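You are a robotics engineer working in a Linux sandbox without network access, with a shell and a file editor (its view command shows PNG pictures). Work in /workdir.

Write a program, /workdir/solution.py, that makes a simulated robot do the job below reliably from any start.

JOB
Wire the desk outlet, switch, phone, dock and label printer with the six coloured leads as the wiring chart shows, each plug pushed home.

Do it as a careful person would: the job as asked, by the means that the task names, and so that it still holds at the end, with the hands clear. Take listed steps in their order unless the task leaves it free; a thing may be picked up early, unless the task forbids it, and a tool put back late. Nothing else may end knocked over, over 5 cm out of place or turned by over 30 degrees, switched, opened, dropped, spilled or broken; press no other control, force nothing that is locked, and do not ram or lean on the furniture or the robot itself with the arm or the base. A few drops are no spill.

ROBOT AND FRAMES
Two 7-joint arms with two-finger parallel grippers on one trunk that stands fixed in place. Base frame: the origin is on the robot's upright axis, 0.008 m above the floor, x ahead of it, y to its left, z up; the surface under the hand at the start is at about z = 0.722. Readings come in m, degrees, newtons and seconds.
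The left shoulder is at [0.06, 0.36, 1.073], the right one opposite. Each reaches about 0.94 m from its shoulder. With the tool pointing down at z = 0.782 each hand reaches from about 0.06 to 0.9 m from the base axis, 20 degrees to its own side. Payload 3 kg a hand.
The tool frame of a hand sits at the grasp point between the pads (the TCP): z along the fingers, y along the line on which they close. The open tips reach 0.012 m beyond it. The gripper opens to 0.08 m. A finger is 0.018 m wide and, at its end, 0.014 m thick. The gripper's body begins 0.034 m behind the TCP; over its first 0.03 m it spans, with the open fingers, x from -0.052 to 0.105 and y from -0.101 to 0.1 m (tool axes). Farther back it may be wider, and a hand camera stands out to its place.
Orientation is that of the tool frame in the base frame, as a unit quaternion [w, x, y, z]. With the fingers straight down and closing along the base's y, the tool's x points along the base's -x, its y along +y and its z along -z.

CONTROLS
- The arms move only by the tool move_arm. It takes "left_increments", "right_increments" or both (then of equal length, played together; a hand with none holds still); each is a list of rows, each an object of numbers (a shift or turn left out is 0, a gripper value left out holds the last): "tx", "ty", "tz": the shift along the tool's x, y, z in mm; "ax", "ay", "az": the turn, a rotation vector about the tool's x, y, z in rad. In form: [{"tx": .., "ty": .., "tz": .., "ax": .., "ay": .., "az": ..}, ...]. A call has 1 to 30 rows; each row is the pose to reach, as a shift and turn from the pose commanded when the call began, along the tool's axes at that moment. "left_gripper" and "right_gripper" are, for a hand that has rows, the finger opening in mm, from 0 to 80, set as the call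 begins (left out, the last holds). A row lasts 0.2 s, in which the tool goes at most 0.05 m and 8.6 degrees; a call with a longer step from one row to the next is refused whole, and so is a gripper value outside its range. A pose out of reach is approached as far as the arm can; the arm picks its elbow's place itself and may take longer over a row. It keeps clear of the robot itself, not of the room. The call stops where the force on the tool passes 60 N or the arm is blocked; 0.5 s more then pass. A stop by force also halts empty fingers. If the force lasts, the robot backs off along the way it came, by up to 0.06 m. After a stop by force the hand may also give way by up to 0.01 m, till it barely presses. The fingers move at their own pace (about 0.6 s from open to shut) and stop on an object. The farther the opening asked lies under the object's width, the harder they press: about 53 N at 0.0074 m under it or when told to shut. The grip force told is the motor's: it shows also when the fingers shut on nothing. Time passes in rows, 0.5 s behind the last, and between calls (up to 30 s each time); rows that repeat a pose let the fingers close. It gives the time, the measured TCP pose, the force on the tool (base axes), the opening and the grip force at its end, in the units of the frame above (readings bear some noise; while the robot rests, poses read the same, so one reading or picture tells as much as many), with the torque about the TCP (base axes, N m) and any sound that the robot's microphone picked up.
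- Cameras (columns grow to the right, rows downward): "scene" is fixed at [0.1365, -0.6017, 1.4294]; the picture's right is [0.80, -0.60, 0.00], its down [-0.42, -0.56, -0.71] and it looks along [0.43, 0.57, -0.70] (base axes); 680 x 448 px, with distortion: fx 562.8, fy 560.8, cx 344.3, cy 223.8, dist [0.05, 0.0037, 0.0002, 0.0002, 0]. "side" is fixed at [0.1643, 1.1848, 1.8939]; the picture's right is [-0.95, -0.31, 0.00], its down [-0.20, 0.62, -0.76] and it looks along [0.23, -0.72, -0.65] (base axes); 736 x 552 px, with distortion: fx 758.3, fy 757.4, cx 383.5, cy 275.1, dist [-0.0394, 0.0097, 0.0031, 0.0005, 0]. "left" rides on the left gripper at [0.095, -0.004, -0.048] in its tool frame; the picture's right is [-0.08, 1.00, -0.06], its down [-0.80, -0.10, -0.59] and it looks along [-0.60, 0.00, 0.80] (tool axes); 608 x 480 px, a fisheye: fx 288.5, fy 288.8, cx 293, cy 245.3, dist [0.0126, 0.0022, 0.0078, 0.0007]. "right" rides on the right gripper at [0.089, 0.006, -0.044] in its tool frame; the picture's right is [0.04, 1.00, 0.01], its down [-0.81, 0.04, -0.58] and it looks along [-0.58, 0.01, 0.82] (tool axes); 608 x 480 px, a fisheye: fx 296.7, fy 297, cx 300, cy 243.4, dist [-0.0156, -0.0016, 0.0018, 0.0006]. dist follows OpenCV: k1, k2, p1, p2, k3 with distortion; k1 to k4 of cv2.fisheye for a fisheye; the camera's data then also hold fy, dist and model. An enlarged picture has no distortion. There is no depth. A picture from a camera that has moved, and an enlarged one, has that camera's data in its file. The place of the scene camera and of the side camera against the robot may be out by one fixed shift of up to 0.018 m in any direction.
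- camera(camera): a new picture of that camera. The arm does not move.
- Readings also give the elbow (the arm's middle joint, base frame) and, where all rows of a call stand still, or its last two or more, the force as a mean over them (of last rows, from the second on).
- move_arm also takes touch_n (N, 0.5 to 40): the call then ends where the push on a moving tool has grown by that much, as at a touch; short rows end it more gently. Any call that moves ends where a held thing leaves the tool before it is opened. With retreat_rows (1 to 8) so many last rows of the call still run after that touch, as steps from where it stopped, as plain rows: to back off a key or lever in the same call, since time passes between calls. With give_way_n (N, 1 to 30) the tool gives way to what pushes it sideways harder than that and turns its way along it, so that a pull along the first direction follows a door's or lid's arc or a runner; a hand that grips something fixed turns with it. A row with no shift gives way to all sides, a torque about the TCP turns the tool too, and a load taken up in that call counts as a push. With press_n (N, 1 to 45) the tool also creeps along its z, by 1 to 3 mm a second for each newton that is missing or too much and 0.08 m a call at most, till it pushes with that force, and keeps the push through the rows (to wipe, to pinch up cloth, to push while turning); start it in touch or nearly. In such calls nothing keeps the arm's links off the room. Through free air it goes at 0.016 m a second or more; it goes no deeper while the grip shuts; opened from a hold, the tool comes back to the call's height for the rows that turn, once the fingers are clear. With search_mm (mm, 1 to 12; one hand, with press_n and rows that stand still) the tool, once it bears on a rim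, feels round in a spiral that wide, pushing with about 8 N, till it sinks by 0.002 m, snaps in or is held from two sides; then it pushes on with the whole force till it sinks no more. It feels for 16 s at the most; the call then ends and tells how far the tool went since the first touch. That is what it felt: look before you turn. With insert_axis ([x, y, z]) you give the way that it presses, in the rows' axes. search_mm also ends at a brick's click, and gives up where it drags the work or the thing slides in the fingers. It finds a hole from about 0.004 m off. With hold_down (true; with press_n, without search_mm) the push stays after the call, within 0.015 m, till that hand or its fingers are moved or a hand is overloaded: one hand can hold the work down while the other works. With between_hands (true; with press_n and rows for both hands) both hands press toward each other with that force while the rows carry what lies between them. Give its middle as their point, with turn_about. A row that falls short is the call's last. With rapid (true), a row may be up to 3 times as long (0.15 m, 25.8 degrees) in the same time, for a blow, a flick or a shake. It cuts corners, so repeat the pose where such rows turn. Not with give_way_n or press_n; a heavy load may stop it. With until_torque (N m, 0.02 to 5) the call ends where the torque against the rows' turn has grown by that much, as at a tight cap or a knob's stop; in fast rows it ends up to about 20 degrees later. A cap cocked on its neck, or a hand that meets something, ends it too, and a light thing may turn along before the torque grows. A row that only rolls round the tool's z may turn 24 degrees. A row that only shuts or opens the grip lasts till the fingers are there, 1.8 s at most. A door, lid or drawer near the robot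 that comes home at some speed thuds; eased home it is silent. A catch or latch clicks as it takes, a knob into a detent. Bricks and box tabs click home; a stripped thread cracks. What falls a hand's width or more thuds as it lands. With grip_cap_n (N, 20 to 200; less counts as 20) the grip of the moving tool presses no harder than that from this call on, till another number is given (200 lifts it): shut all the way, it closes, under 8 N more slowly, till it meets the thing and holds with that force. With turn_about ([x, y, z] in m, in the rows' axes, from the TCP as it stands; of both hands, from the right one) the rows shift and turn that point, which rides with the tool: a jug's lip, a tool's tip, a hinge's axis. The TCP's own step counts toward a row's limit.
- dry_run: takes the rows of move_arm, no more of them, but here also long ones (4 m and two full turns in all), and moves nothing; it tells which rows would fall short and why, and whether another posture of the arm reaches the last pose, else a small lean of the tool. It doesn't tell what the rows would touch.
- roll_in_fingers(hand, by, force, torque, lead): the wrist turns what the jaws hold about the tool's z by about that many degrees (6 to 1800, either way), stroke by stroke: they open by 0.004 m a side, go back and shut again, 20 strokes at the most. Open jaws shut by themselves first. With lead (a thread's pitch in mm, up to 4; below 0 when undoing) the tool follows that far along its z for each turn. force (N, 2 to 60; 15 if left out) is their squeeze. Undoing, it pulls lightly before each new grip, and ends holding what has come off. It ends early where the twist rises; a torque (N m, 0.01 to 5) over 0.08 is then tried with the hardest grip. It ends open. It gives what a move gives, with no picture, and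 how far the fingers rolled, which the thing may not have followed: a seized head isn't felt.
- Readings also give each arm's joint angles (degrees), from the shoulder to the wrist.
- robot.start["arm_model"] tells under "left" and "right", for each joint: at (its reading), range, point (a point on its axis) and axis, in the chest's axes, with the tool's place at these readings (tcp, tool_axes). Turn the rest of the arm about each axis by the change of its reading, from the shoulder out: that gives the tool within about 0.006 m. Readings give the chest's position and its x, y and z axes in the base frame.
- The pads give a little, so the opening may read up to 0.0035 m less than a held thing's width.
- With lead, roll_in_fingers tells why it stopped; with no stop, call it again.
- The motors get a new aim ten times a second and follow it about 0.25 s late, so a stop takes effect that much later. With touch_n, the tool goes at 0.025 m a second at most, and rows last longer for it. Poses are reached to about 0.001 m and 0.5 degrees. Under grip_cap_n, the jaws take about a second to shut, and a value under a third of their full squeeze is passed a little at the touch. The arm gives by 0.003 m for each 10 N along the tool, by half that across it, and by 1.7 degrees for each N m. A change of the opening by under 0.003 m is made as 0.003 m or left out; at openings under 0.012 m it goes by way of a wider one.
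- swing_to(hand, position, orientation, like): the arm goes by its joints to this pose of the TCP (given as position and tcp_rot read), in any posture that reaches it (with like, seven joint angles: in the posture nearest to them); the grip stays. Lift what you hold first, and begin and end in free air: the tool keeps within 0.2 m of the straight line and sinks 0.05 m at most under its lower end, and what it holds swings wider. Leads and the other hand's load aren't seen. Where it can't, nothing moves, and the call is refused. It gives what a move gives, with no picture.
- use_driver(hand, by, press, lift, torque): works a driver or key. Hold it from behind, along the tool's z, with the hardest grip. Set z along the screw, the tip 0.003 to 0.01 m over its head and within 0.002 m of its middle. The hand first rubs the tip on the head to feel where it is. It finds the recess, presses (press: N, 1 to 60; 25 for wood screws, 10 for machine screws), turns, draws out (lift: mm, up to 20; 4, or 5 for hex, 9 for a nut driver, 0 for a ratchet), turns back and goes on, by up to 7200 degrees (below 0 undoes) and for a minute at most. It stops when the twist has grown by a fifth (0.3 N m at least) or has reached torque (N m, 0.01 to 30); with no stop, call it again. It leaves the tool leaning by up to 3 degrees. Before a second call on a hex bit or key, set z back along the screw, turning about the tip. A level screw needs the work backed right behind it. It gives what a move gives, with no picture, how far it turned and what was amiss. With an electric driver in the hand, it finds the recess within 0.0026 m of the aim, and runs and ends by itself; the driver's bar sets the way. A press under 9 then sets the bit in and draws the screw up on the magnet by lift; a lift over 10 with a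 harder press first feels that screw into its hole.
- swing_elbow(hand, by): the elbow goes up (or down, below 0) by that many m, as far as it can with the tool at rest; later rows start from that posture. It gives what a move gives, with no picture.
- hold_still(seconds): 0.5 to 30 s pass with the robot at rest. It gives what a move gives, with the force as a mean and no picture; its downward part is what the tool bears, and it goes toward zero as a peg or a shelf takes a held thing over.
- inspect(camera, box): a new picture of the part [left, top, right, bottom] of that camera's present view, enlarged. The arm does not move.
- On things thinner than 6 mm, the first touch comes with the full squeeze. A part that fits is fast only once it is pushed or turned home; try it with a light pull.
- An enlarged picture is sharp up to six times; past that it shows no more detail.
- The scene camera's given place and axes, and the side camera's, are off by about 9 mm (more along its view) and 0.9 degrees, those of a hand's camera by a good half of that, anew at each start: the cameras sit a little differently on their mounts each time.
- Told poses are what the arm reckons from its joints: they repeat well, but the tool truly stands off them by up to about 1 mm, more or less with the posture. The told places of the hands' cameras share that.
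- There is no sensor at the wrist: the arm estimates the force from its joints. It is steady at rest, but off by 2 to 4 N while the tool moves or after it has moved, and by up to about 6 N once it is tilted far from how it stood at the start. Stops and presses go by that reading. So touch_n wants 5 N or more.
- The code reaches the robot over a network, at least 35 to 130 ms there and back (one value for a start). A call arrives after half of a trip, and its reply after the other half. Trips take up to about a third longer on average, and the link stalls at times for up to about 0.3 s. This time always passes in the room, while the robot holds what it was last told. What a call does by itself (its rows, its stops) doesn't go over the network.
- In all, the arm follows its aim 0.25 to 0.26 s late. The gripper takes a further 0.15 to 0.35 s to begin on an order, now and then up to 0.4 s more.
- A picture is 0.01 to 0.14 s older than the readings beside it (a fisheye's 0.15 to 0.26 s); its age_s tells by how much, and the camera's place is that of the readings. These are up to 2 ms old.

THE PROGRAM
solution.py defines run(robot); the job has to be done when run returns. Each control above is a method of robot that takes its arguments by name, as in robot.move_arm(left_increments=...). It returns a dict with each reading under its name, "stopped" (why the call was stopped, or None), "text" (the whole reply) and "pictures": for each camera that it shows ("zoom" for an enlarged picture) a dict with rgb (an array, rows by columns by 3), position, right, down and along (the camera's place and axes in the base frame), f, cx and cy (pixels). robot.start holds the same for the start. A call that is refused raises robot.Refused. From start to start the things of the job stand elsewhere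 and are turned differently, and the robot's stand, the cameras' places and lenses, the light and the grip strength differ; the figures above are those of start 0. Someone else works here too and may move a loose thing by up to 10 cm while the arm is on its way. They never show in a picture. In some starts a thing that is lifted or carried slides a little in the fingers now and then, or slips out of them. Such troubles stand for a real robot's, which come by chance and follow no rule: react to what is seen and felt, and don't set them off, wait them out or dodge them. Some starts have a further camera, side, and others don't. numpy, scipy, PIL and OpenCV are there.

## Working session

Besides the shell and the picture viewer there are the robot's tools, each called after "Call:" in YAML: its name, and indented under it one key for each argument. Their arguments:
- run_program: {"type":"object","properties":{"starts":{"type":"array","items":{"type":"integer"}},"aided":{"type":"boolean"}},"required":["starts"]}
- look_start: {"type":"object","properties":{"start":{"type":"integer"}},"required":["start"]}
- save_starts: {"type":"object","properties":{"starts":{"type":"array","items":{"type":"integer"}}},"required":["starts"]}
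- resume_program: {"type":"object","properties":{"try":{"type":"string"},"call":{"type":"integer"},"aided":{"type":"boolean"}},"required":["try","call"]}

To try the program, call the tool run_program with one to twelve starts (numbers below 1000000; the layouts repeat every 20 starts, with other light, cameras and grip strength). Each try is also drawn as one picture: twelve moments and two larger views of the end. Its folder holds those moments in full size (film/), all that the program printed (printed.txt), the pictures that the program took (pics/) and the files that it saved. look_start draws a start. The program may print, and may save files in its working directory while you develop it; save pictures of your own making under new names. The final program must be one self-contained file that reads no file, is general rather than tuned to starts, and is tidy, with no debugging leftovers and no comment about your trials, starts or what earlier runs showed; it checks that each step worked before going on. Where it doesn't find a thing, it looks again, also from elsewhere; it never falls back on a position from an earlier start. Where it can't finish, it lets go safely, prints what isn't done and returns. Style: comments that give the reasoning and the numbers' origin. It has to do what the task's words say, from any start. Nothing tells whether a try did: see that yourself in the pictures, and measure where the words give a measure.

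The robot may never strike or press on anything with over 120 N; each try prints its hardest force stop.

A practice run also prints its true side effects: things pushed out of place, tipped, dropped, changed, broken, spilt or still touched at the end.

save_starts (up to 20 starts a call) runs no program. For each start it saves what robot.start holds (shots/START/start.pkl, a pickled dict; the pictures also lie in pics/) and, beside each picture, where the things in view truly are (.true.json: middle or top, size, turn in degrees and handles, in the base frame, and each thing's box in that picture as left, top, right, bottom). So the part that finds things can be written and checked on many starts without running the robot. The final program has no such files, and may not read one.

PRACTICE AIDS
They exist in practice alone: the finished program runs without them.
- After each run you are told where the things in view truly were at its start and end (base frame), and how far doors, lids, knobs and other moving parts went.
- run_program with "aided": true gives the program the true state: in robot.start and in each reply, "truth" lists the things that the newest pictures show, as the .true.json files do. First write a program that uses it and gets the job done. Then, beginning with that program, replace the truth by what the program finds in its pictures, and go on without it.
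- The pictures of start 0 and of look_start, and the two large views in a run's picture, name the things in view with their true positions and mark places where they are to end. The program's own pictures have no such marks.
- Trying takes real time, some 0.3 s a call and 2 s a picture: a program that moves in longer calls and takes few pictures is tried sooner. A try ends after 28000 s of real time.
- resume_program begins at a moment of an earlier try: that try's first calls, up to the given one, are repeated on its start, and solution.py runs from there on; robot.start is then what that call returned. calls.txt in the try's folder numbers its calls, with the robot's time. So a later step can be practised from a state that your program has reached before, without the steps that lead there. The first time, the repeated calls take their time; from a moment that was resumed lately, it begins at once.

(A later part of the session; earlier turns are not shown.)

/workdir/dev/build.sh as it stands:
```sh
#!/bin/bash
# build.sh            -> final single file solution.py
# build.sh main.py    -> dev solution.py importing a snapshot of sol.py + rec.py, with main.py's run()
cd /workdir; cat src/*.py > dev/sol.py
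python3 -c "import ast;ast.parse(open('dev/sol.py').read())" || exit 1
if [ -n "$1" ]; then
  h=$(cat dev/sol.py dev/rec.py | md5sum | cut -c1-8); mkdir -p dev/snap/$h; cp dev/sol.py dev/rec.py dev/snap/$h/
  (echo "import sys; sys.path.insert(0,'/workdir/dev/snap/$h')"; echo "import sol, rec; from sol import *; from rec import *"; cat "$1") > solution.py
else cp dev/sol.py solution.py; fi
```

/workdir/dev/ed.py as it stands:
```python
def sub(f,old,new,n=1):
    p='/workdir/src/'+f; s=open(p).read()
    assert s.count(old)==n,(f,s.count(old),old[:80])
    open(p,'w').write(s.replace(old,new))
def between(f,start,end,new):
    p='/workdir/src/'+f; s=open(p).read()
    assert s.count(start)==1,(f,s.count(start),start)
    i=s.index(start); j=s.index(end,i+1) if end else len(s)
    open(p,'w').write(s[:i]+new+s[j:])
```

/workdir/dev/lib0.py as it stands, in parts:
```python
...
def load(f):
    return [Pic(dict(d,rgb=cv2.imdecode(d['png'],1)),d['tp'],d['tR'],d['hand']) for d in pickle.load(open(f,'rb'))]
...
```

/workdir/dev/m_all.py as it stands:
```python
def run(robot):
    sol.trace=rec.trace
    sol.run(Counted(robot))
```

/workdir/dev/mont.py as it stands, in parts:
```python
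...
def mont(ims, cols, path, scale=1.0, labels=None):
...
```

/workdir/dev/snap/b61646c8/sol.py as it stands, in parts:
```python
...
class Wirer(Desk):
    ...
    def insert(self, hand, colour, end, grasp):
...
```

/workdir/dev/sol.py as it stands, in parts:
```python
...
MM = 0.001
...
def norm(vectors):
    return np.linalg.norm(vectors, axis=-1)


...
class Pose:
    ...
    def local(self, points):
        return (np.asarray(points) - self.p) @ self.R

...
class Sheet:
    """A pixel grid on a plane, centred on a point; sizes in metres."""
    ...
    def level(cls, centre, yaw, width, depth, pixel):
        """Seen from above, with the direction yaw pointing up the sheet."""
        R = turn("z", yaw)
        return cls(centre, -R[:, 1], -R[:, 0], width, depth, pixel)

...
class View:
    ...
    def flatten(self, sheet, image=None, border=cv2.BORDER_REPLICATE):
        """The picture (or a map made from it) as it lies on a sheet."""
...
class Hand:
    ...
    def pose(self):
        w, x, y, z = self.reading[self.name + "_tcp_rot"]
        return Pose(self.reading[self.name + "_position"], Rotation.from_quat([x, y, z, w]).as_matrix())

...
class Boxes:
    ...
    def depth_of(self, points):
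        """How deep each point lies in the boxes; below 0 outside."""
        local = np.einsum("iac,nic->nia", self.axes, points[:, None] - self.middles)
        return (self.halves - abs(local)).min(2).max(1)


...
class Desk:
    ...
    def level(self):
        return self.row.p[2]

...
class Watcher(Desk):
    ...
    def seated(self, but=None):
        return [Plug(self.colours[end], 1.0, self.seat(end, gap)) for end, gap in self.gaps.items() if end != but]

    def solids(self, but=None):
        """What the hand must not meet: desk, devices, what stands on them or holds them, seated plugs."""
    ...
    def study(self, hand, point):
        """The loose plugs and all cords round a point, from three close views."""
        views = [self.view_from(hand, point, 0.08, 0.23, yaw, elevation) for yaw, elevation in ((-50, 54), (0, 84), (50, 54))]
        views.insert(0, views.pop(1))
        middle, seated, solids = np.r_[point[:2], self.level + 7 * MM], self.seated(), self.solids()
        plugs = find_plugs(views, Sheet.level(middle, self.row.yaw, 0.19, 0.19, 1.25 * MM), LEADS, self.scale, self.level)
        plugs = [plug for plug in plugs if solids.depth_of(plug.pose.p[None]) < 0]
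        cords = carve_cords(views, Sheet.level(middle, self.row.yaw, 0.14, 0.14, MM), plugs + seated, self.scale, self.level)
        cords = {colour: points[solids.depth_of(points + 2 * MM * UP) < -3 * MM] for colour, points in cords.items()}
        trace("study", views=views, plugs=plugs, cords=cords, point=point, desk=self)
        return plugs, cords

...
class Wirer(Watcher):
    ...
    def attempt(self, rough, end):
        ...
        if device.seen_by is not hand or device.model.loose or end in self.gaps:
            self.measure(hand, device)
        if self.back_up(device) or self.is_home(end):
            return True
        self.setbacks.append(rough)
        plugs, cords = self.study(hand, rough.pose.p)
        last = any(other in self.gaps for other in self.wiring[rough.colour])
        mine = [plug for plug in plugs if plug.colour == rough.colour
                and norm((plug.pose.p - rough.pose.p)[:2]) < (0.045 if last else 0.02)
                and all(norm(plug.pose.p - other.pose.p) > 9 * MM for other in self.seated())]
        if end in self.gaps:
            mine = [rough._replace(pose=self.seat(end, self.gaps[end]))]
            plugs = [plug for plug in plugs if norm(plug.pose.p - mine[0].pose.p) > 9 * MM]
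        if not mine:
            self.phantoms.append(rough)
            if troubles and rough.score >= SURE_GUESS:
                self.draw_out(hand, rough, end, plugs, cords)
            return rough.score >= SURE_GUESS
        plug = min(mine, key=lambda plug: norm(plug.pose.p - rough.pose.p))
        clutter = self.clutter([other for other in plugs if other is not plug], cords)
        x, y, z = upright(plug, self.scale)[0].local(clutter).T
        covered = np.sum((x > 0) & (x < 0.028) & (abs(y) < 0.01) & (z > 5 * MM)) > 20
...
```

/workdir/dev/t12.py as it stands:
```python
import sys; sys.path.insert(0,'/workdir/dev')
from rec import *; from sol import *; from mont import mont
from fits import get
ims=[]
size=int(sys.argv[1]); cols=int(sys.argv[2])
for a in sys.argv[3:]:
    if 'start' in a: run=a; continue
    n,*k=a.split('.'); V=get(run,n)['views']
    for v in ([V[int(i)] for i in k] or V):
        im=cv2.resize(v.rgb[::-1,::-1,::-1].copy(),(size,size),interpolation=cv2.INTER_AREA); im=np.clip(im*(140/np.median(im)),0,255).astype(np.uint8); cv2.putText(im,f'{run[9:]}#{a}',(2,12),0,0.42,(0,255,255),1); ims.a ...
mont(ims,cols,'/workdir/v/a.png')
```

View /workdir/v/a.png

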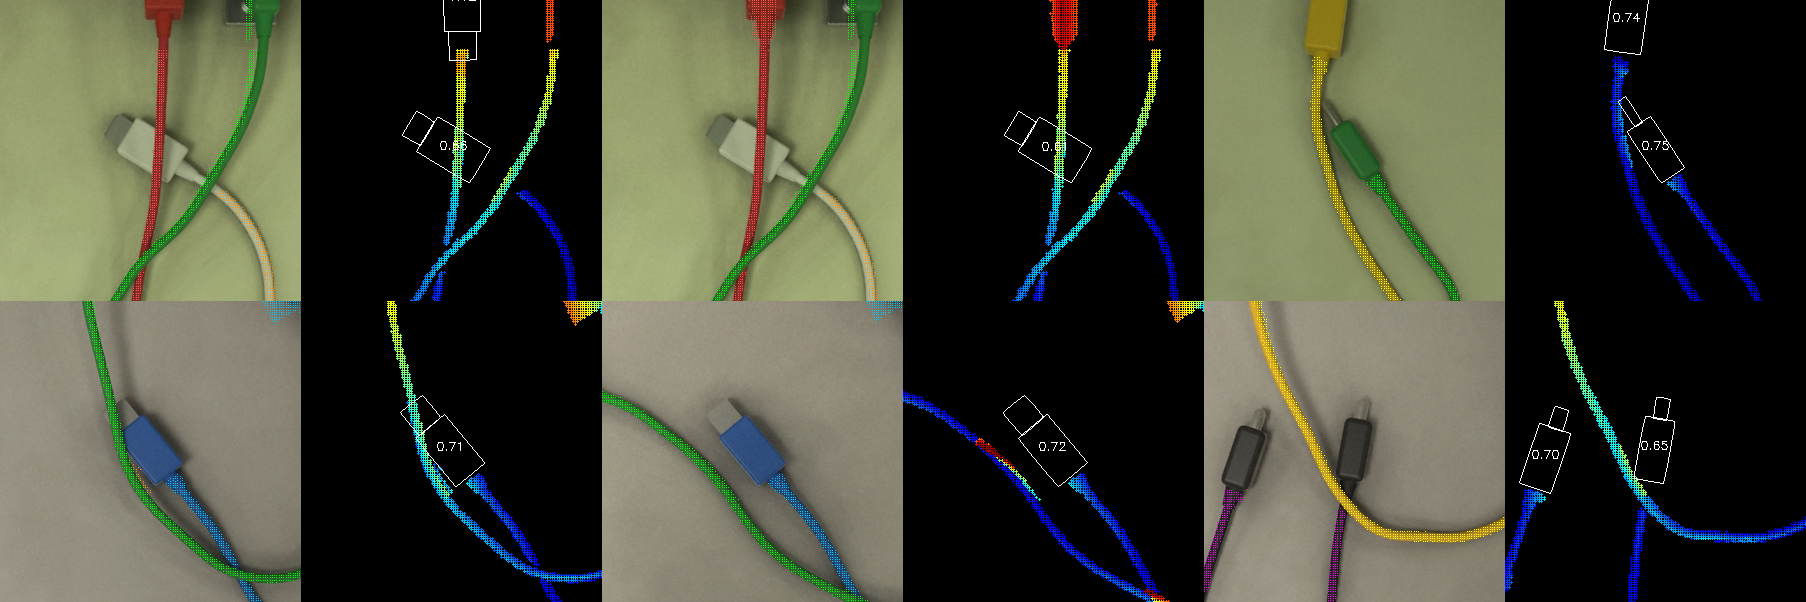

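```bash
cd /workdir && python3 - <<'E' 2>&1 | tail
import sys; sys.path.insert(0,'dev')
from ed import *
sub('n_wiring.py','''< (0.045 if last else 0.02)
                and all(norm(plug.pose.p - other.pose.p) > 9 * MM for other in self.seated())]''','''< (0.045 if last else 0.02)]''')
sub('n_wiring.py','''            plugs = [plug for plug in plugs if norm(plug.pose.p - mine[0].pose.p) > 9 * MM]
''','')
sub('n_wiring.py','''        plugs = [plug for plug in plugs if solids.depth_of(plug.pose.p[None]) < 0]
''','''        plugs = [plug for plug in plugs if solids.depth_of(plug.pose.p[None]) < -2 * MM]
''')
E
dev/build.sh dev/m_all.py; cd dev && python3 -c "
import sol,ast,builtins
t=ast.parse(open('sol.py').read())
names={n.id for n in ast.walk(t) if isinstance(n,ast.Name) and isinstance(n.ctx,ast.Load)}
st={n.id for n in ast.walk(t) if isinstance(n,ast.Name) and isinstance(n.ctx,ast.Store)}|{n.arg for n in ast.walk(t) if isinstance(n,ast.arg)}|{n.name for n in ast.walk(t) if isinstance(n,(ast.FunctionDef,ast.ClassDef))}
print(names-st-set(dir(sol))-set(dir(builtins)))
at={n.attr for n in ast.walk(t) if isinstance(n,ast.Attribute) and isinstance(n.value,ast.Name) and n.value.id in('self','hand','device','view') and isinstance(n.ctx,ast.Load)}
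print(at-st-{n.attr for n in ast.walk(t) if isinstance(n,ast.Attribute) and isinstance(n.ctx,ast.Store)})
" 2>&1 | tail; grep -n "troubles(" sol.py
```

```text
{'trouble'}
set()
```

Call:
run_program:
  starts: [33,35,36,20,21,22,23,24,25,26,27,28]

```text
start 33: the program ran to its end; ended at 1742 s after 724 calls; force stops 0; side effects: none; picture: runs/017_start33/film.png
truly, at the start (base frame, m): yellow lead middle [0.441, 0.066, 0.73]; yellow plug middle [0.53, 0.145, 0.733], turned -74.0 degrees; yellow plug middle [0.562, 0.052, 0.733], turned -75.0 degrees; black lead middle [0.342, 0.244, 0.727]; black plug middle [0.441, 0.259, 0.732], turned -106.0 degrees; black plug middle [0.455, 0.214, 0.732], turned -89.0 degrees; blue lead middle [0.435, -0.168, 0.729]; blue plug middle [0.52, -0.125, 0.733], turned -95.0 degrees; blue plug middle [0.563, -0.188, 0.733], turned -88.0 degrees; green lead middle [0.451, 0.035, 0.728]; green plug middle [0.54, -0.025, 0.731], turned -149.0 degrees; green plug middle [0.518, -0.058, 0.731], turned -124.0 degrees; red lead middle [0.359, -0.315, 0.728]; red plug middle [0.456, -0.272, 0.733], turned -83.0 degrees; red plug middle [0.473, -0.369, 0.733], turned -118.0 degrees; white lead middle [0.45, -0.303, 0.73]
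truly, at the end (base frame, m): yellow lead middle [0.513, 0.159, 0.74]; yellow plug middle [0.616, 0.248, 0.755], turned -90.0 degrees; yellow plug middle [0.615, 0.072, 0.755], turned -91.0 degrees; black lead middle [0.507, 0.16, 0.742]; black plug middle [0.614, 0.205, 0.756], turned -91.0 degrees; black plug middle [0.613, 0.115, 0.754], turned -90.0 degrees; blue lead middle [0.506, -0.007, 0.74]; blue plug middle [0.614, 0.028, 0.755], turned -90.0 degrees; blue plug middle [0.615, -0.044, 0.755], turned -91.0 degrees; green lead middle [0.51, -0.177, 0.741]; green plug middle [0.615, -0.089, 0.755], turned -91.0 degrees; green plug middle [0.612, -0.263, 0.755], turned -91.0 degrees; red lead middle [0.505, -0.18, 0.74]; red plug middle [0.614, -0.135, 0.755], turned -90.0 degrees; red plug middle [0.612, -0.222, 0.755], turned -91.0 degrees; white lead middle [0.524, -0.293, 0.746]
All twelve plugs are home.

start 35: the program ran to its end; ended at 2156 s after 872 calls; force stops 0; side effects: none; picture: runs/017_start35/film.png
truly, at the start (base frame, m): yellow lead middle [0.45, 0.162, 0.733]; yellow plug middle [0.517, 0.255, 0.737], turned -58.0 degrees; yellow plug middle [0.547, 0.211, 0.737], turned -41.0 degrees; black lead middle [0.45, 0.307, 0.733]; black plug middle [0.481, 0.409, 0.736], turned -68.0 degrees; black plug middle [0.587, 0.324, 0.736], turned -73.0 degrees; blue lead middle [0.522, 0.036, 0.735]; blue plug middle [0.625, 0.026, 0.737], turned -119.0 degrees; blue plug middle [0.63, -0.004, 0.737], turned -93.0 degrees; green lead middle [0.517, 0.087, 0.733]; green plug middle [0.595, 0.13, 0.735], turned -110.0 degrees; green plug middle [0.634, 0.114, 0.735], turned -62.0 degrees; red lead middle [0.611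, -0.295, 0.733]; red plug middle [0.658, -0.18, 0.737], turned -44.0 degrees; red plug middle [0.744, -0.304, 0.737], turned -83.0 degrees; white lead middle [0.517, -0.039, 0.732]
truly, at the end (base frame, m): yellow lead middle [0.521, 0.286, 0.745]; yellow plug middle [0.597, 0.397, 0.759], turned -75.0 degrees; yellow plug middle [0.642, 0.227, 0.759], turned -78.0 degrees; black lead middle [0.519, 0.274, 0.745]; black plug middle [0.606, 0.355, 0.759], turned -75.0 degrees; black plug middle [0.629, 0.267, 0.759], turned -75.0 degrees; blue lead middle [0.572, 0.09, 0.744]; blue plug middle [0.653, 0.185, 0.759], turned -75.0 degrees; blue plug middle [0.682, 0.083, 0.759], turned -75.0 degrees; green lead middle [0.609, -0.026, 0.743]; green plug middle [0.693, 0.04, 0.759], turned -76.0 degrees; green plug middle [0.727, -0.098, 0.759], turned -76.0 degrees; red lead middle [0.611, -0.019, 0.749]; red plug middle [0.703, -0.003, 0.758], turned -78.0 degrees; red plug middle [0.716, -0.058, 0.759], turned -76.0 degrees; white lead middle [0.651, -0.224, 0.746]
All twelve plugs are home.

start 36: the simulator could not run this start; take another

start 20: the program ran to its end; ended at 1443 s after 632 calls; force stops 0; side effects: none; picture: runs/017_start20/film.png
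truly, at the start (base frame, m): yellow lead middle [0.459, 0.127, 0.725]; yellow plug middle [0.544, 0.186, 0.729], turned -74.0 degrees; yellow plug middle [0.581, 0.143, 0.729], turned -71.0 degrees; black lead middle [0.368, 0.246, 0.719]; black plug middle [0.443, 0.297, 0.728], turned -84.0 degrees; black plug middle [0.495, 0.254, 0.728], turned -80.0 degrees; blue lead middle [0.46, -0.116, 0.725]; blue plug middle [0.563, -0.064, 0.729], turned -78.0 degrees; blue plug middle [0.574, -0.157, 0.729], turned -97.0 degrees; green lead middle [0.463, 0.036, 0.725]; green plug middle [0.573, 0.023, 0.727], turned -130.0 degrees; green plug middle [0.561, -0.016, 0.727], turned -98.0 degrees; red lead middle [0.335, -0.259, 0.726]; red plug middle [0.452, -0.224, 0.729], turned -96.0 degrees; red plug middle [0.429, -0.344, 0.729], turned -113.0 degrees; white lead middle [0.421, -0.236, 0.725]
truly, at the end (base frame, m): yellow lead middle [0.552, 0.179, 0.736]; yellow plug middle [0.668, 0.249, 0.751], turned -100.0 degrees; yellow plug middle [0.638, 0.075, 0.751], turned -100.0 degrees; black lead middle [0.546, 0.179, 0.737]; black plug middle [0.659, 0.207, 0.751], turned -100.0 degrees; black plug middle [0.643, 0.118, 0.751], turned -100.0 degrees; blue lead middle [0.518, 0.014, 0.737]; blue plug middle [0.631, 0.032, 0.751], turned -100.0 degrees; blue plug middle [0.621, -0.032, 0.751], turned -100.0 degrees; green lead middle [0.497, -0.152, 0.736]; green plug middle [0.614, -0.076, 0.751], turned -100.0 degrees; green plug middle [0.581, -0.255, 0.751], turned -100.0 degrees; red lead middle [0.49, -0.15, 0.737]; red plug middle [0.606, -0.121, 0.751], turned -100.0 degrees; red plug middle [0.588, -0.215, 0.751], turned -100.0 degrees; white lead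 middle [0.507, -0.282, 0.748]
All twelve plugs are home.

start 21: the program ran to its end; ended at 1723 s after 722 calls; force stops 0; side effects: none; picture: runs/017_start21/film.png
truly, at the start (base frame, m): yellow lead middle [0.351, 0.16, 0.732]; yellow plug middle [0.461, 0.193, 0.734], turned -84.0 degrees; yellow plug middle [0.459, 0.129, 0.734], turned -91.0 degrees; black lead middle [0.289, 0.289, 0.73]; black plug middle [0.321, 0.409, 0.733], turned -47.0 degrees; black plug middle [0.426, 0.286, 0.733], turned -71.0 degrees; blue lead middle [0.417, 0.078, 0.733]; blue plug middle [0.524, 0.052, 0.734], turned -127.0 degrees; blue plug middle [0.508, 0.016, 0.734], turned -107.0 degrees; green lead middle [0.411, 0.128, 0.73]; green plug middle [0.515, 0.177, 0.733], turned -80.0 degrees; green plug middle [0.525, 0.118, 0.733], turned -80.0 degrees; red lead middle [0.388, -0.222, 0.73]; red plug middle [0.452, -0.181, 0.734], turned -88.0 degrees; red plug middle [0.529, -0.22, 0.734], turned -77.0 degrees; white lead middle [0.45, -0.013, 0.73]
truly, at the end (base frame, m): yellow lead middle [0.431, 0.313, 0.745]; yellow plug middle [0.512, 0.42, 0.757], turned -77.0 degrees; yellow plug middle [0.55, 0.249, 0.757], turned -78.0 degrees; black lead middle [0.426, 0.309, 0.741]; black plug middle [0.52, 0.378, 0.756], turned -77.0 degrees; black plug middle [0.539, 0.29, 0.756], turned -77.0 degrees; blue lead middle [0.472, 0.118, 0.742]; blue plug middle [0.56, 0.206, 0.757], turned -77.0 degrees; blue plug middle [0.586, 0.101, 0.757], turned -78.0 degrees; green lead middle [0.511, -0.003, 0.741]; green plug middle [0.596, 0.057, 0.757], turned -78.0 degrees; green plug middle [0.624, -0.079, 0.757], turned -78.0 degrees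; red lead middle [0.53, -0.07, 0.745]; red plug middle [0.605, 0.013, 0.757], turned -76.0 degrees; red plug middle [0.614, -0.038, 0.757], turned -78.0 degrees; white lead middle [0.555, -0.141, 0.749]
All twelve plugs are home.

start 22: the program ran to its end; ended at 1623 s after 668 calls; force stops 0; side effects: none; picture: runs/017_start22/film.png
truly, at the start (base frame, m): yellow lead middle [0.62, 0.156, 0.74]; yellow plug middle [0.72, 0.224, 0.743], turned -83.0 degrees; yellow plug middle [0.732, 0.103, 0.743], turned -79.0 degrees; black lead middle [0.615, 0.282, 0.739]; black plug middle [0.709, 0.315, 0.742], turned -95.0 degrees; black plug middle [0.733, 0.25, 0.742], turned -95.0 degrees; blue lead middle [0.528, -0.086, 0.741]; blue plug middle [0.621, -0.08, 0.743], turned -110.0 degrees; blue plug middle [0.648, -0.112, 0.743], turned -93.0 degrees; green lead middle [0.577, -0.025, 0.739]; green plug middle [0.642, 0.043, 0.742], turned -69.0 degrees; green plug middle [0.692, 0.021, 0.742], turned -51.0 degrees; red lead middle [0.563, -0.364, 0.74]; red plug middle [0.616, -0.241, 0.743], turned -48.0 degrees; red plug middle [0.683, -0.371, 0.743], turned -50.0 degrees; white lead middle [0.596, -0.171, 0.739]
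truly, at the end (base frame, m): yellow lead middle [0.675, 0.222, 0.751]; yellow plug middle [0.785, 0.295, 0.764], turned -96.0 degrees; yellow plug middle [0.766, 0.121, 0.765], turned -96.0 degrees; black lead middle [0.669, 0.222, 0.751]; black plug middle [0.779, 0.255, 0.764], turned -96.0 degrees; black plug middle [0.769, 0.162, 0.764], turned -96.0 degrees; blue lead middle [0.652, 0.032, 0.751]; blue plug middle [0.762, 0.08, 0.765], turned -96.0 degrees; blue plug middle [0.754, -0.031, 0.764], turned -97.0 degrees; green lead middle [0.636, -0.123, 0.752]; green plug middle [0.75, -0.073, 0.764], turned -97.0 degrees; green plug middle [0.729, -0.212, 0.765], turned -97.0 degrees; red lead middle [0.634, -0.125, 0.75]; red plug middle [0.745, -0.116, 0.765], turned -97.0 degrees; red plug middle [0.733, -0.173, 0.764], turned -96.0 degrees; white lead middle [0.616, -0.28, 0.751]
All twelve plugs are home.

start 23: the program ran to its end; ended at 2932 s after 1458 calls; force stops 0; side effects: none; picture: runs/017_start23/film.png
truly, at the start (base frame, m): yellow lead middle [0.477, 0.062, 0.726]; yellow plug middle [0.572, 0.102, 0.729], turned -99.0 degrees; yellow plug middle [0.597, 0.034, 0.729], turned -87.0 degrees; black lead middle [0.602, 0.195, 0.725]; black plug middle [0.733, 0.205, 0.728], turned -80.0 degrees; black plug middle [0.674, 0.169, 0.728], turned -73.0 degrees; blue lead middle [0.49, -0.13, 0.727]; blue plug middle [0.564, -0.141, 0.729], turned -142.0 degrees; blue plug middle [0.61, -0.167, 0.729], turned -94.0 degrees; green lead middle [0.485, -0.074, 0.726]; green plug middle [0.582, -0.054, 0.728], turned -97.0 degrees; green plug middle [0.604, -0.077, 0.728], turned -82.0 degrees; red lead middle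 [0.481, -0.387, 0.726]; red plug middle [0.549, -0.499, 0.729], turned -174.0 degrees; red plug middle [0.515, -0.44, 0.729], turned -113.0 degrees; white lead middle [0.455, -0.288, 0.726]
truly, at the end (base frame, m): yellow lead middle [0.621, 0.113, 0.737]; yellow plug middle [0.738, 0.183, 0.751], turned -101.0 degrees; yellow plug middle [0.704, 0.009, 0.751], turned -99.0 degrees; black lead middle [0.617, 0.123, 0.736]; black plug middle [0.728, 0.142, 0.751], turned -101.0 degrees; black plug middle [0.711, 0.051, 0.75], turned -101.0 degrees; blue lead middle [0.598, -0.112, 0.741]; blue plug middle [0.696, -0.032, 0.751], turned -99.0 degrees; blue plug middle [0.682, -0.124, 0.751], turned -100.0 degrees; green lead middle [0.594, -0.225, 0.748]; green plug middle [0.675, -0.167, 0.751], turned -100.0 degrees; green plug middle [0.641, -0.319, 0.751], turned -102.0 degrees; red lead middle [0.56, -0.24, 0.735]; red plug middle [0.648, -0.28, 0.751], turned -101.0 degrees; red plug middle [0.666, -0.21, 0.751], turned -100.0 degrees; white lead middle [0.501, -0.359, 0.735]
Stopped: too many attempts failed.
Not plugged home: DOCK USB

start 24: the program ran to its end; ended at 3571 s after 1429 calls; force stops 0; side effects: none; picture: runs/017_start24/film.png
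truly, at the start (base frame, m): yellow lead middle [0.419, 0.118, 0.729]; yellow plug middle [0.473, 0.12, 0.729], turned -142.0 degrees; yellow plug middle [0.548, 0.121, 0.73], turned -101.0 degrees; black lead middle [0.456, 0.319, 0.725]; black plug middle [0.574, 0.252, 0.728], turned -125.0 degrees; black plug middle [0.488, 0.24, 0.728], turned -121.0 degrees; blue lead middle [0.472, -0.154, 0.727]; blue plug middle [0.524, -0.077, 0.729], turned -79.0 degrees; blue plug middle [0.592, -0.11, 0.729], turned -51.0 degrees; green lead middle [0.429, -0.06, 0.725]; green plug middle [0.493, 0.008, 0.728], turned -52.0 degrees; green plug middle [0.555, -0.028, 0.728], turned -69.0 degrees; red lead middle [0.467, -0.412, 0.726]; red plug middle [0.523, -0.33, 0.729], turned -65.0 degrees; red plug middle [0.604, -0.401, 0.729], turned -65.0 degrees; white lead middle [0.487, -0.144, 0.727]
truly, at the end (base frame, m): yellow lead middle [0.533, 0.19, 0.739]; yellow plug middle [0.618, 0.113, 0.752], turned -85.0 degrees; yellow plug middle [0.603, 0.289, 0.751], turned -85.0 degrees; black lead middle [0.505, 0.187, 0.738]; black plug middle [0.605, 0.246, 0.751], turned -85.0 degrees; black plug middle [0.613, 0.155, 0.751], turned -85.0 degrees; blue lead middle [0.524, -0.01, 0.738]; blue plug middle [0.621, 0.07, 0.751], turned -85.0 degrees; blue plug middle [0.631, -0.036, 0.751], turned -85.0 degrees; green lead middle [0.475, -0.121, 0.732]; green plug middle [0.634, -0.08, 0.752], turned -88.0 degrees; green plug middle [0.49, -0.213, 0.728], turned -86.0 degrees; red lead middle [0.53, -0.155, 0.737]; red plug middle [0.635, -0.124, 0.751], turned -88.0 degrees; red plug middle [0.642, -0.18, 0.752], turned -85.0 degrees; white lead middle [0.484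, -0.362, 0.731]
Stopped: too many attempts failed.
Not plugged home: DOCK AUDIO, DOCK USB

start 25: the simulator could not run this start; take another

start 26: the program ran to its end; ended at 1654 s after 682 calls; force stops 0; side effects: none; picture: runs/017_start26/film.png
truly, at the start (base frame, m): yellow lead middle [0.505, 0.223, 0.724]; yellow plug middle [0.598, 0.309, 0.727], turned -55.0 degrees; yellow plug middle [0.604, 0.237, 0.727], turned -58.0 degrees; black lead middle [0.491, 0.339, 0.723]; black plug middle [0.577, 0.393, 0.726], turned -81.0 degrees; black plug middle [0.607, 0.344, 0.726], turned -95.0 degrees; blue lead middle [0.502, 0.043, 0.724]; blue plug middle [0.619, 0.089, 0.727], turned -91.0 degrees; blue plug middle [0.601, -0.023, 0.727], turned -98.0 degrees; green lead middle [0.547, 0.184, 0.724]; green plug middle [0.644, 0.218, 0.726], turned -93.0 degrees; green plug middle [0.666, 0.175, 0.726], turned -84.0 degrees; red lead middle [0.544, -0.26, 0.724]; red plug middle [0.654, -0.23, 0.727], turned -90.0 degrees; red plug middle [0.654, -0.29, 0.727], turned -90.0 degrees; white lead middle [0.528, -0.057, 0.723]
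truly, at the end (base frame, m): yellow lead middle [0.61, 0.319, 0.735]; yellow plug middle [0.708, 0.405, 0.749], turned -88.0 degrees; yellow plug middle [0.712, 0.228, 0.75], turned -88.0 degrees; black lead middle [0.604, 0.303, 0.735]; black plug middle [0.707, 0.362, 0.75], turned -89.0 degrees; black plug middle [0.71, 0.271, 0.75], turned -89.0 degrees; blue lead middle [0.636, 0.098, 0.738]; blue plug middle [0.713, 0.186, 0.75], turned -88.0 degrees; blue plug middle [0.718, 0.107, 0.75], turned -88.0 degrees; green lead middle [0.627, -0.001, 0.735]; green plug middle [0.72, 0.063, 0.75], turned -89.0 degrees; green plug middle [0.721, -0.106, 0.75], turned -89.0 degrees; red lead middle [0.62, 0.004, 0.737]; red plug middle [0.721, 0.019, 0.75], turned -89.0 degrees; red plug middle [0.72, -0.066, 0.75], turned -89.0 degrees; white lead middle [0.619, -0.207, 0.735]
All twelve plugs are home.

start 27: the simulator could not run this start; take another

start 28: the program ran to its end; ended at 2088 s after 874 calls; force stops 0; side effects: none; picture: runs/017_start28/film.png
truly, at the start (base frame, m): yellow lead middle [0.566, 0.134, 0.739]; yellow plug middle [0.621, 0.232, 0.742], turned -45.0 degrees; yellow plug middle [0.689, 0.15, 0.742], turned -82.0 degrees; black lead middle [0.568, 0.335, 0.739]; black plug middle [0.665, 0.275, 0.741], turned -137.0 degrees; black plug middle [0.639, 0.27, 0.741], turned -108.0 degrees; blue lead middle [0.554, -0.022, 0.744]; blue plug middle [0.654, -0.024, 0.744], turned -100.0 degrees; blue plug middle [0.653, -0.057, 0.742], turned -98.0 degrees; green lead middle [0.556, 0.042, 0.74]; green plug middle [0.659, 0.111, 0.741], turned -53.0 degrees; green plug middle [0.661, 0.023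, 0.741], turned -82.0 degrees; red lead middle [0.611, -0.261, 0.739]; red plug middle [0.731, -0.28, 0.742], turned -107.0 degrees; red plug middle [0.693, -0.318, 0.742], turned -119.0 degrees; white lead middle [0.587, -0.175, 0.738]
truly, at the end (base frame, m): yellow lead middle [0.652, 0.239, 0.752]; yellow plug middle [0.749, 0.331, 0.764], turned -87.0 degrees; yellow plug middle [0.758, 0.156, 0.764], turned -88.0 degrees; black lead middle [0.647, 0.236, 0.75]; black plug middle [0.749, 0.291, 0.765], turned -91.0 degrees; black plug middle [0.754, 0.197, 0.763], turned -87.0 degrees; blue lead middle [0.66, 0.068, 0.749]; blue plug middle [0.76, 0.115, 0.764], turned -87.0 degrees; blue plug middle [0.768, 0.037, 0.764], turned -87.0 degrees; green lead middle [0.67, -0.089, 0.753]; green plug middle [0.77, -0.006, 0.764], turned -87.0 degrees; green plug middle [0.774, -0.178, 0.764], turned -88.0 degrees; red lead middle [0.665, -0.104, 0.749]; red plug middle [0.772, -0.049, 0.764], turned -87.0 degrees; red plug middle [0.772, -0.139, 0.764], turned -88.0 degrees; white lead middle [0.673, -0.263, 0.75]
All twelve plugs are home.
```

```bash
cd /workdir; ls runs | grep 017; python3 dev/sum.py -f 017_start23 017_start24 | cut -c1-200 | head -90
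```

```text
017_start20
017_start21
017_start22
017_start23
017_start24
017_start25
017_start26
017_start27
017_start28
017_start33
017_start35
017_start36
== 017_start23
132 yel SWIT1 #10 [-123,3,6][14,1,0]c0.0l8 h0.69#13 10:-12.0 S20:-0.4 28:-0.5* =>-0.7(0.92) 
172 gre DOCK1 #18 [-97,-105,5][19,-0,-3]c2.4l22 X
182 blu SWIT2 #21 [-122,-173,6][-41,0,2]c0.1l8 SLIP[9.8 0.4 -0.6 -1.9 -1.6 -0.2] h0.68#24 10:-2.1 28:3.6* =>-0.2(0.73) 
261 bla OUTL1 #37 [-22,195,6][33,0,-0]NO GRASP X
272 whi PRIN0 #40 [-86,-408,5][-21,2,-1]c2.8l15 X
401 whi PRIN0 #66 [-66,-288,7][-37,10,-0]cov c8.5l30 X
412 bla OUTL1 #68 [-22,195,6][33,-0,-0]NO GRASP PINCH14 [0.8 0.0] GRIP1.50/5.00 X
509 whi DOCK2 #86 [-74,-258,5][-47,0,0]cov c8.2l22 X
555 gre DOCK1 #96 [-79,-122,7][52,7,-10]c2.3l22 X
562 gre DOCK1 #98 [-79,-121,7][51,7,-9]c2.5l22 SLIP[12.9 -0.1 -2.3 0.3 -3.4 0.1] h0.53#101 10:-8.5 28:-8.5 40:-8.6 S44:4.6 =>-0.1(0.81) 
601 whi PRIN0 #106 [-73,-257,5][-46,2,2]cov c9.7l22 #108 PINCH32 [2.2 0.0] GRIP1.70/5.00 CARRYSTOP X
638 whi DOCK2 #111 [-105,-269,10][18,-5,1]cov c6.0l15 X
685 whi DOCK2 #121 [-45,-284,27][3,-4,-40]cov NO GRASP X
692 whi DOCK2 #123 [-66,-236,9][-122,-2,-13]cov NO GRASP #125 PINCH10 None #126 X
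711 whi DOCK2 #128 [-71,-252,20][-131,-5,-2]cov NO GRASP #130 PINCH18 [15.7 9.4] X
732 whi DOCK2 #133 [-17,-261,5][5,0,-9]cov NO GRASP X
739 whi DOCK2 #135 X
752 whi DOCK2 #137 #138 PINCH5 None #139 X
772 whi DOCK2 #141 [-105,-270,14][43,6,1]cov c10.0l22 #143 PINCH31 [2.4 0.0] X
793 whi DOCK2 #146 [-64,-245,13][-132,-21,-1]cov NO GRASP #148 PINCH10 None #149 X
1127 whi DOCK2 #226 [-57,-232,8][-131,-14,-4]cov NO GRASP X
1134 whi DOCK2 #228 #229 PINCH7 [16.8 10.0] X
1154 whi DOCK2 #232 #233 PINCH29 None #234 X
1174 whi DOCK2 #236 [-46,-243,28][66,15,19]cov c5.7l15 #238 PINCH9 [7.4 4.7] X
1195 whi DOCK2 #241 [-102,-265,8][41,-2,-6]cov c10.0l22 #243 PINCH25 [14.9 8.2] X
== 017_start24
154 gre DOCK1 #16 [-90,-130,5][-3,-0,-2]NO GRASP X
244 whi DOCK2 #34 [-75,-275,5][39,2,-2]NO GRASP X
251 red PHON2 X
316 whi DOCK2 #48 [-77,-281,6][37,2,-0]NO GRASP PINCH16 [0.0 0.0] GRIP5.20/5.00 CARRYSTOP X
341 whi DOCK2 #52 [-95,-377,5][8,1,-1]NO GRASP X
348 red DOCK0 #54 [-68,-488,6][-45,-0,-0]NO GRASP X
354 whi DOCK2 #56 [-95,-378,5][8,1,-2]NO GRASP PINCH11 [0.0 0.0] GRIP5.10/5.00 X
377 whi DOCK2 #60 [-136,-331,5][38,2,-0]NO GRASP X
420 whi DOCK2 #69 [-135,-331,5][44,2,-0]NO GRASP PINCH16 [0.0 0.0] X
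444 whi DOCK2 #73 [-115,-370,5][29,2,-0]NO GRASP X
451 whi DOCK2 #75 [-115,-370,5][29,1,-1]NO GRASP PINCH14 [0.0 0.0] GRIP5.10/5.00 X
514 yel SWIT1 #87 [-89,43,6][-65,0,6]c0.0l15 SLIP[0.2 -0.4 -0.7 -7.3 -11.9 0.3] h0.70#90 10:-4.2 28:-0.3* =>-0.3(0.88) 
587 bla OUTL1 #101 [-41,138,6][5,-0,-0]c3.6l15 X
594 bla OUTL1 #103 [-41,138,6][5,0,-0]c4.1l15 PINCH9 [0.8 0.0] GRIP1.60/5.00 CARRYSTOP X
619 bla OUTL1 #107 [-182,150,5][34,0,-2]c0.0l8 TOUCH15.6 X
717 gre DOCK1 #126 [-50,-130,6][49,2,-1]NO GRASP X
724 gre DOCK1 #128 [-50,-130,5][49,-0,-6]NO GRASP PINCH12 [1.1 0.0] GRIP1.90/5.00 CARRYSTOP X
749 gre DOCK1 #132 [-201,-326,5][-57,-0,3]NO GRASP X
756 gre DOCK1 #134 [-201,-326,4][-57,-0,4]NO GRASP PINCH17 [0.1 0.0] CARRYSTOP X
780 gre DOCK1 #138 [-164,-345,5][-37,0,-1]NO GRASP X
787 gre DOCK1 #140 [-164,-345,5][-38,-0,-7]NO GRASP PINCH15 [0.1 0.0] CARRYSTOP X
811 gre DOCK1 #144 [-128,-338,5][-25,0,-3]NO GRASP X
818 gre DOCK1 #146 [-128,-338,5][-25,0,-3]NO GRASP PINCH13 [0.1 0.0] CARRYSTOP X
842 whi DOCK2 #150 [-87,-373,5][18,1,-2]NO GRASP PINCH13 [0.0 0.0] X
866 whi DOCK2 #154 [-137,-335,6][44,2,-0]NO GRASP PINCH16 [0.6 0.0] GRIP2.10/5.00 X
890 whi DOCK2 #158 [-108,-367,6][27,1,-1]NO GRASP PINCH14 [0.0 0.0] X
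914 gre DOCK1 #162 [-185,-310,6][-13,4,2]NO GRASP X
921 whi DOCK2 #164 [-198,-347,6][60,1,-1]NO GRASP X
927 gre DOCK1 #166 [-185,-310,6][-13,4,2]NO GRASP PINCH15 [0.0 0.0] GRIP5.40/5.00 X
951 gre DOCK1 #170 [-156,-331,6][-13,4,1]NO GRASP X
958 gre DOCK1 #172 [-156,-331,6][-13,3,-0]NO GRASP PINCH14 [0.8 0.0] GRIP2.20/5.00 X
982 whi DOCK2 #176 [-198,-347,6][62,2,-3]cov NO GRASP PINCH12 [0.0 0.0] GRIP5.30/5.00 X
1007 whi DOCK2 #180 [-152,-364,5][40,1,-0]NO GRASP X
1014 whi DOCK2 #182 [-152,-363,5][39,2,-0]NO GRASP PINCH16 [0.0 0.0] GRIP5.50/5.00 CARRYSTOP X
1038 gre DOCK1 #186 [-150,-321,6][2,3,3]NO GRASP PINCH13 [0.0 0.0] GRIP5.50/5.00 X
1063 gre DOCK1 #190 [-100,-332,6][3,4,-1]NO GRASP X
1070 gre DOCK1 #192 [-100,-333,7][3,4,3]NO GRASP PINCH13 [0.0 0.0] GRIP5.50/5.00 X
1093 gre DOCK1 #196 [-174,-318,6][-4,3,-1]NO GRASP PINCH14 [0.0 0.0] GRIP5.60/5.00 X
1167 whi DOCK2 #208 [-113,-372,5][20,1,-0]NO GRASP PINCH13 [0.0 0.0] GRIP5.40/5.00 X
1191 whi DOCK2 #212 [-88,-375,5][11,1,-2]NO GRASP PINCH12 [0.0 0.0] GRIP5.40/5.00 X
1240 whi DOCK2 #220 [-161,-363,5][42,1,-0]NO GRASP PINCH17 [0.0 0.0] X
1265 gre DOCK1 #224 [-117,-331,6][4,3,-2]NO GRASP PINCH12 [0.0 0.0] GRIP5.40/5.00 X
1289 gre DOCK1 #228 [-166,-312,6][1,3,0]NO GRASP PINCH13 [0.0 0.0] GRIP5.60/5.00 X
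1314 whi DOCK2 #232 [-114,-372,5][20,1,1]NO GRASP PINCH13 [0.0 0.0] GRIP5.10/5.00 X
1338 whi DOCK2 #236 [-88,-376,5][10,1,-1]NO GRASP PINCH13 [0.0 0.0] GRIP5.30/5.00 X
1387 whi DOCK2 #244 [-161,-364,5][41,1,-0]NO GRASP PINCH16 [0.0 0.0] X
1412 gre DOCK1 #248 [-117,-331,6][4,3,-3]NO GRASP PINCH12 [0.0 0.0] GRIP5.40/5.00 X
```

```bash
cd /workdir && grep -E 'PRINTER|PHONE (l|r|T|F)' runs/017_start24/log.txt | head -16 | cut -c1-150; grep scan runs/017_start23/log.txt | awk '{printf "%s ",$3}'; echo; grep scan runs/017_start24/log.txt | head -3| cut -c1-30; python3 - <<'E' 2>&1 | tail
import sys; sys.path.insert(0,'dev')
from rec import *; from sol import *; from fits import get; from mont import mont
ims=[]
for run,ns in (('017_start24',[0]),('017_start23',[0,6,7,10,11,12,13,14,15])):
    F=sorted(glob.glob(f'runs/{run}/keep/*_scan.pkl'))
    for n in ns:
        d=pickle.load(open(F[n],'rb')); w=d['desk']; k=int(np.argmin([w.row.local(m)[1] for m in d['middles']]))
        im=d['views'][k].flatten(Sheet.level(w.row([-0.09,-0.36,0.01]),w.row.yaw,0.36,0.36,0.001))[...,::-1]; im=np.clip(im*140/np.median(im),0,255).astype(np.uint8).copy(); cv2.putText(im,F[n][-20:-9],(2,12),0,0.42,(0,255,255),1); ims.append(im)
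mont(ims,5,'v/a.png')
E
```

```text
76|125s measure PHONE right [-11.6 -195.1 0.8] -2.06 0 0.12 [-1.1 -0.5 0.5] 2 0.13 [-1.2 0.4 0.7] 1 0.11 [-1.5 0.0 0.1] #1
79|131s pushed PHONE False [1.9 -1.0 -2.8] 
85|138s measure PHONE right [-9.7 -196.8 0.3] -0.97 0 0.12 [-0.8 -0.4 0.2] 2 0.13 [-0.5 -0.1 0.0] 1 0.11 [-1.5 0.3 0.4] #2
88|144s pushed PHONE False [-1.3 0.8 -1.7] 
94|151s measure PHONE right [-9.2 -197.4 0.4] -0.64 0 0.12 [-1.6 -0.5 -0.1] 2 0.13 [-1.0 0.7 0.5] 1 0.12 [-1.0 -0.4 -0.4] #3
98|156s measure PRINTER right [-43.8 -481.1 1.8] 2.00 0 0.22 [-5.9 0.1 0.1] #4
101|180s pushed PRINTER False [0.1 -0.1 -0.6] 
107|867s measure PRINTER right [-43.7 -481.3 1.8] 2.16 0 0.22 [-5.3 0.1 -0.2] #5
168|1062s measure PHONE right [-9.2 -197.5 0.4] -0.65 0 0.13 [-1.1 -0.6 0.6] 2 0.15 [-1.4 0.6 -0.0] 1 0.13 [-1.8 -0.1 0.6] #18
196|1150s measure PHONE right [-2.2 -193.5 0.5] -3.19 0 0.82 [-0.5 -0.5 0.6] 2 0.13 [-0.8 0.2 0.3] 1 0.11 [-3.6 -0.4 0.0] #24
203|1170s CHOSE white ('PRINTER', 0) 5.77 
208|1183s measure PRINTER right [-43.6 -481.2 1.6] 2.12 0 0.22 [-5.4 0.1 -0.4] #26
214|1194s plan white ('PRINTER', 0) right [-109.7 -294.5 6.3] False #28 ypr[-55.2 0.9 4.0] cost 1.2 crowd 0.0 lean 22 grip[-3.0 0.7 9.9] open 30 stanc
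237|1272s measure PRINTER right [-44.1 -481.5 1.6] 2.00 0 0.88 [-0.2 -0.1 -0.4] #32
237|1272s RESULT white ('PRINTER', 0) True 
255|1317s measure PHONE right [-2.3 -193.9 0.4] -3.18 0 0.82 [-0.5 -0.7 0.7] 2 0.13 [-1.6 0.7 0.1] 1 0.10 [-1.5 0.2 0.2] #36
#8 #16 #27 #35 #49 #57 #64 #71 #78 #85 #95 #104 #110 #120 #127 #132 #136 #140 #145 #150 #155 #160 #165 #170 #175 #180 #185 #190 #195 #200 #205 #210 #215 #220 #225 #231 #235 #240 #245 #250 #255 #260 #265 #270 #275 #280 #285 #290 #295 #300 
114|898s scan #6 yel0.75[-81,1
154|1027s scan #14 yel0.75[-81
203|1170s scan #25 yel0.75[-81
```

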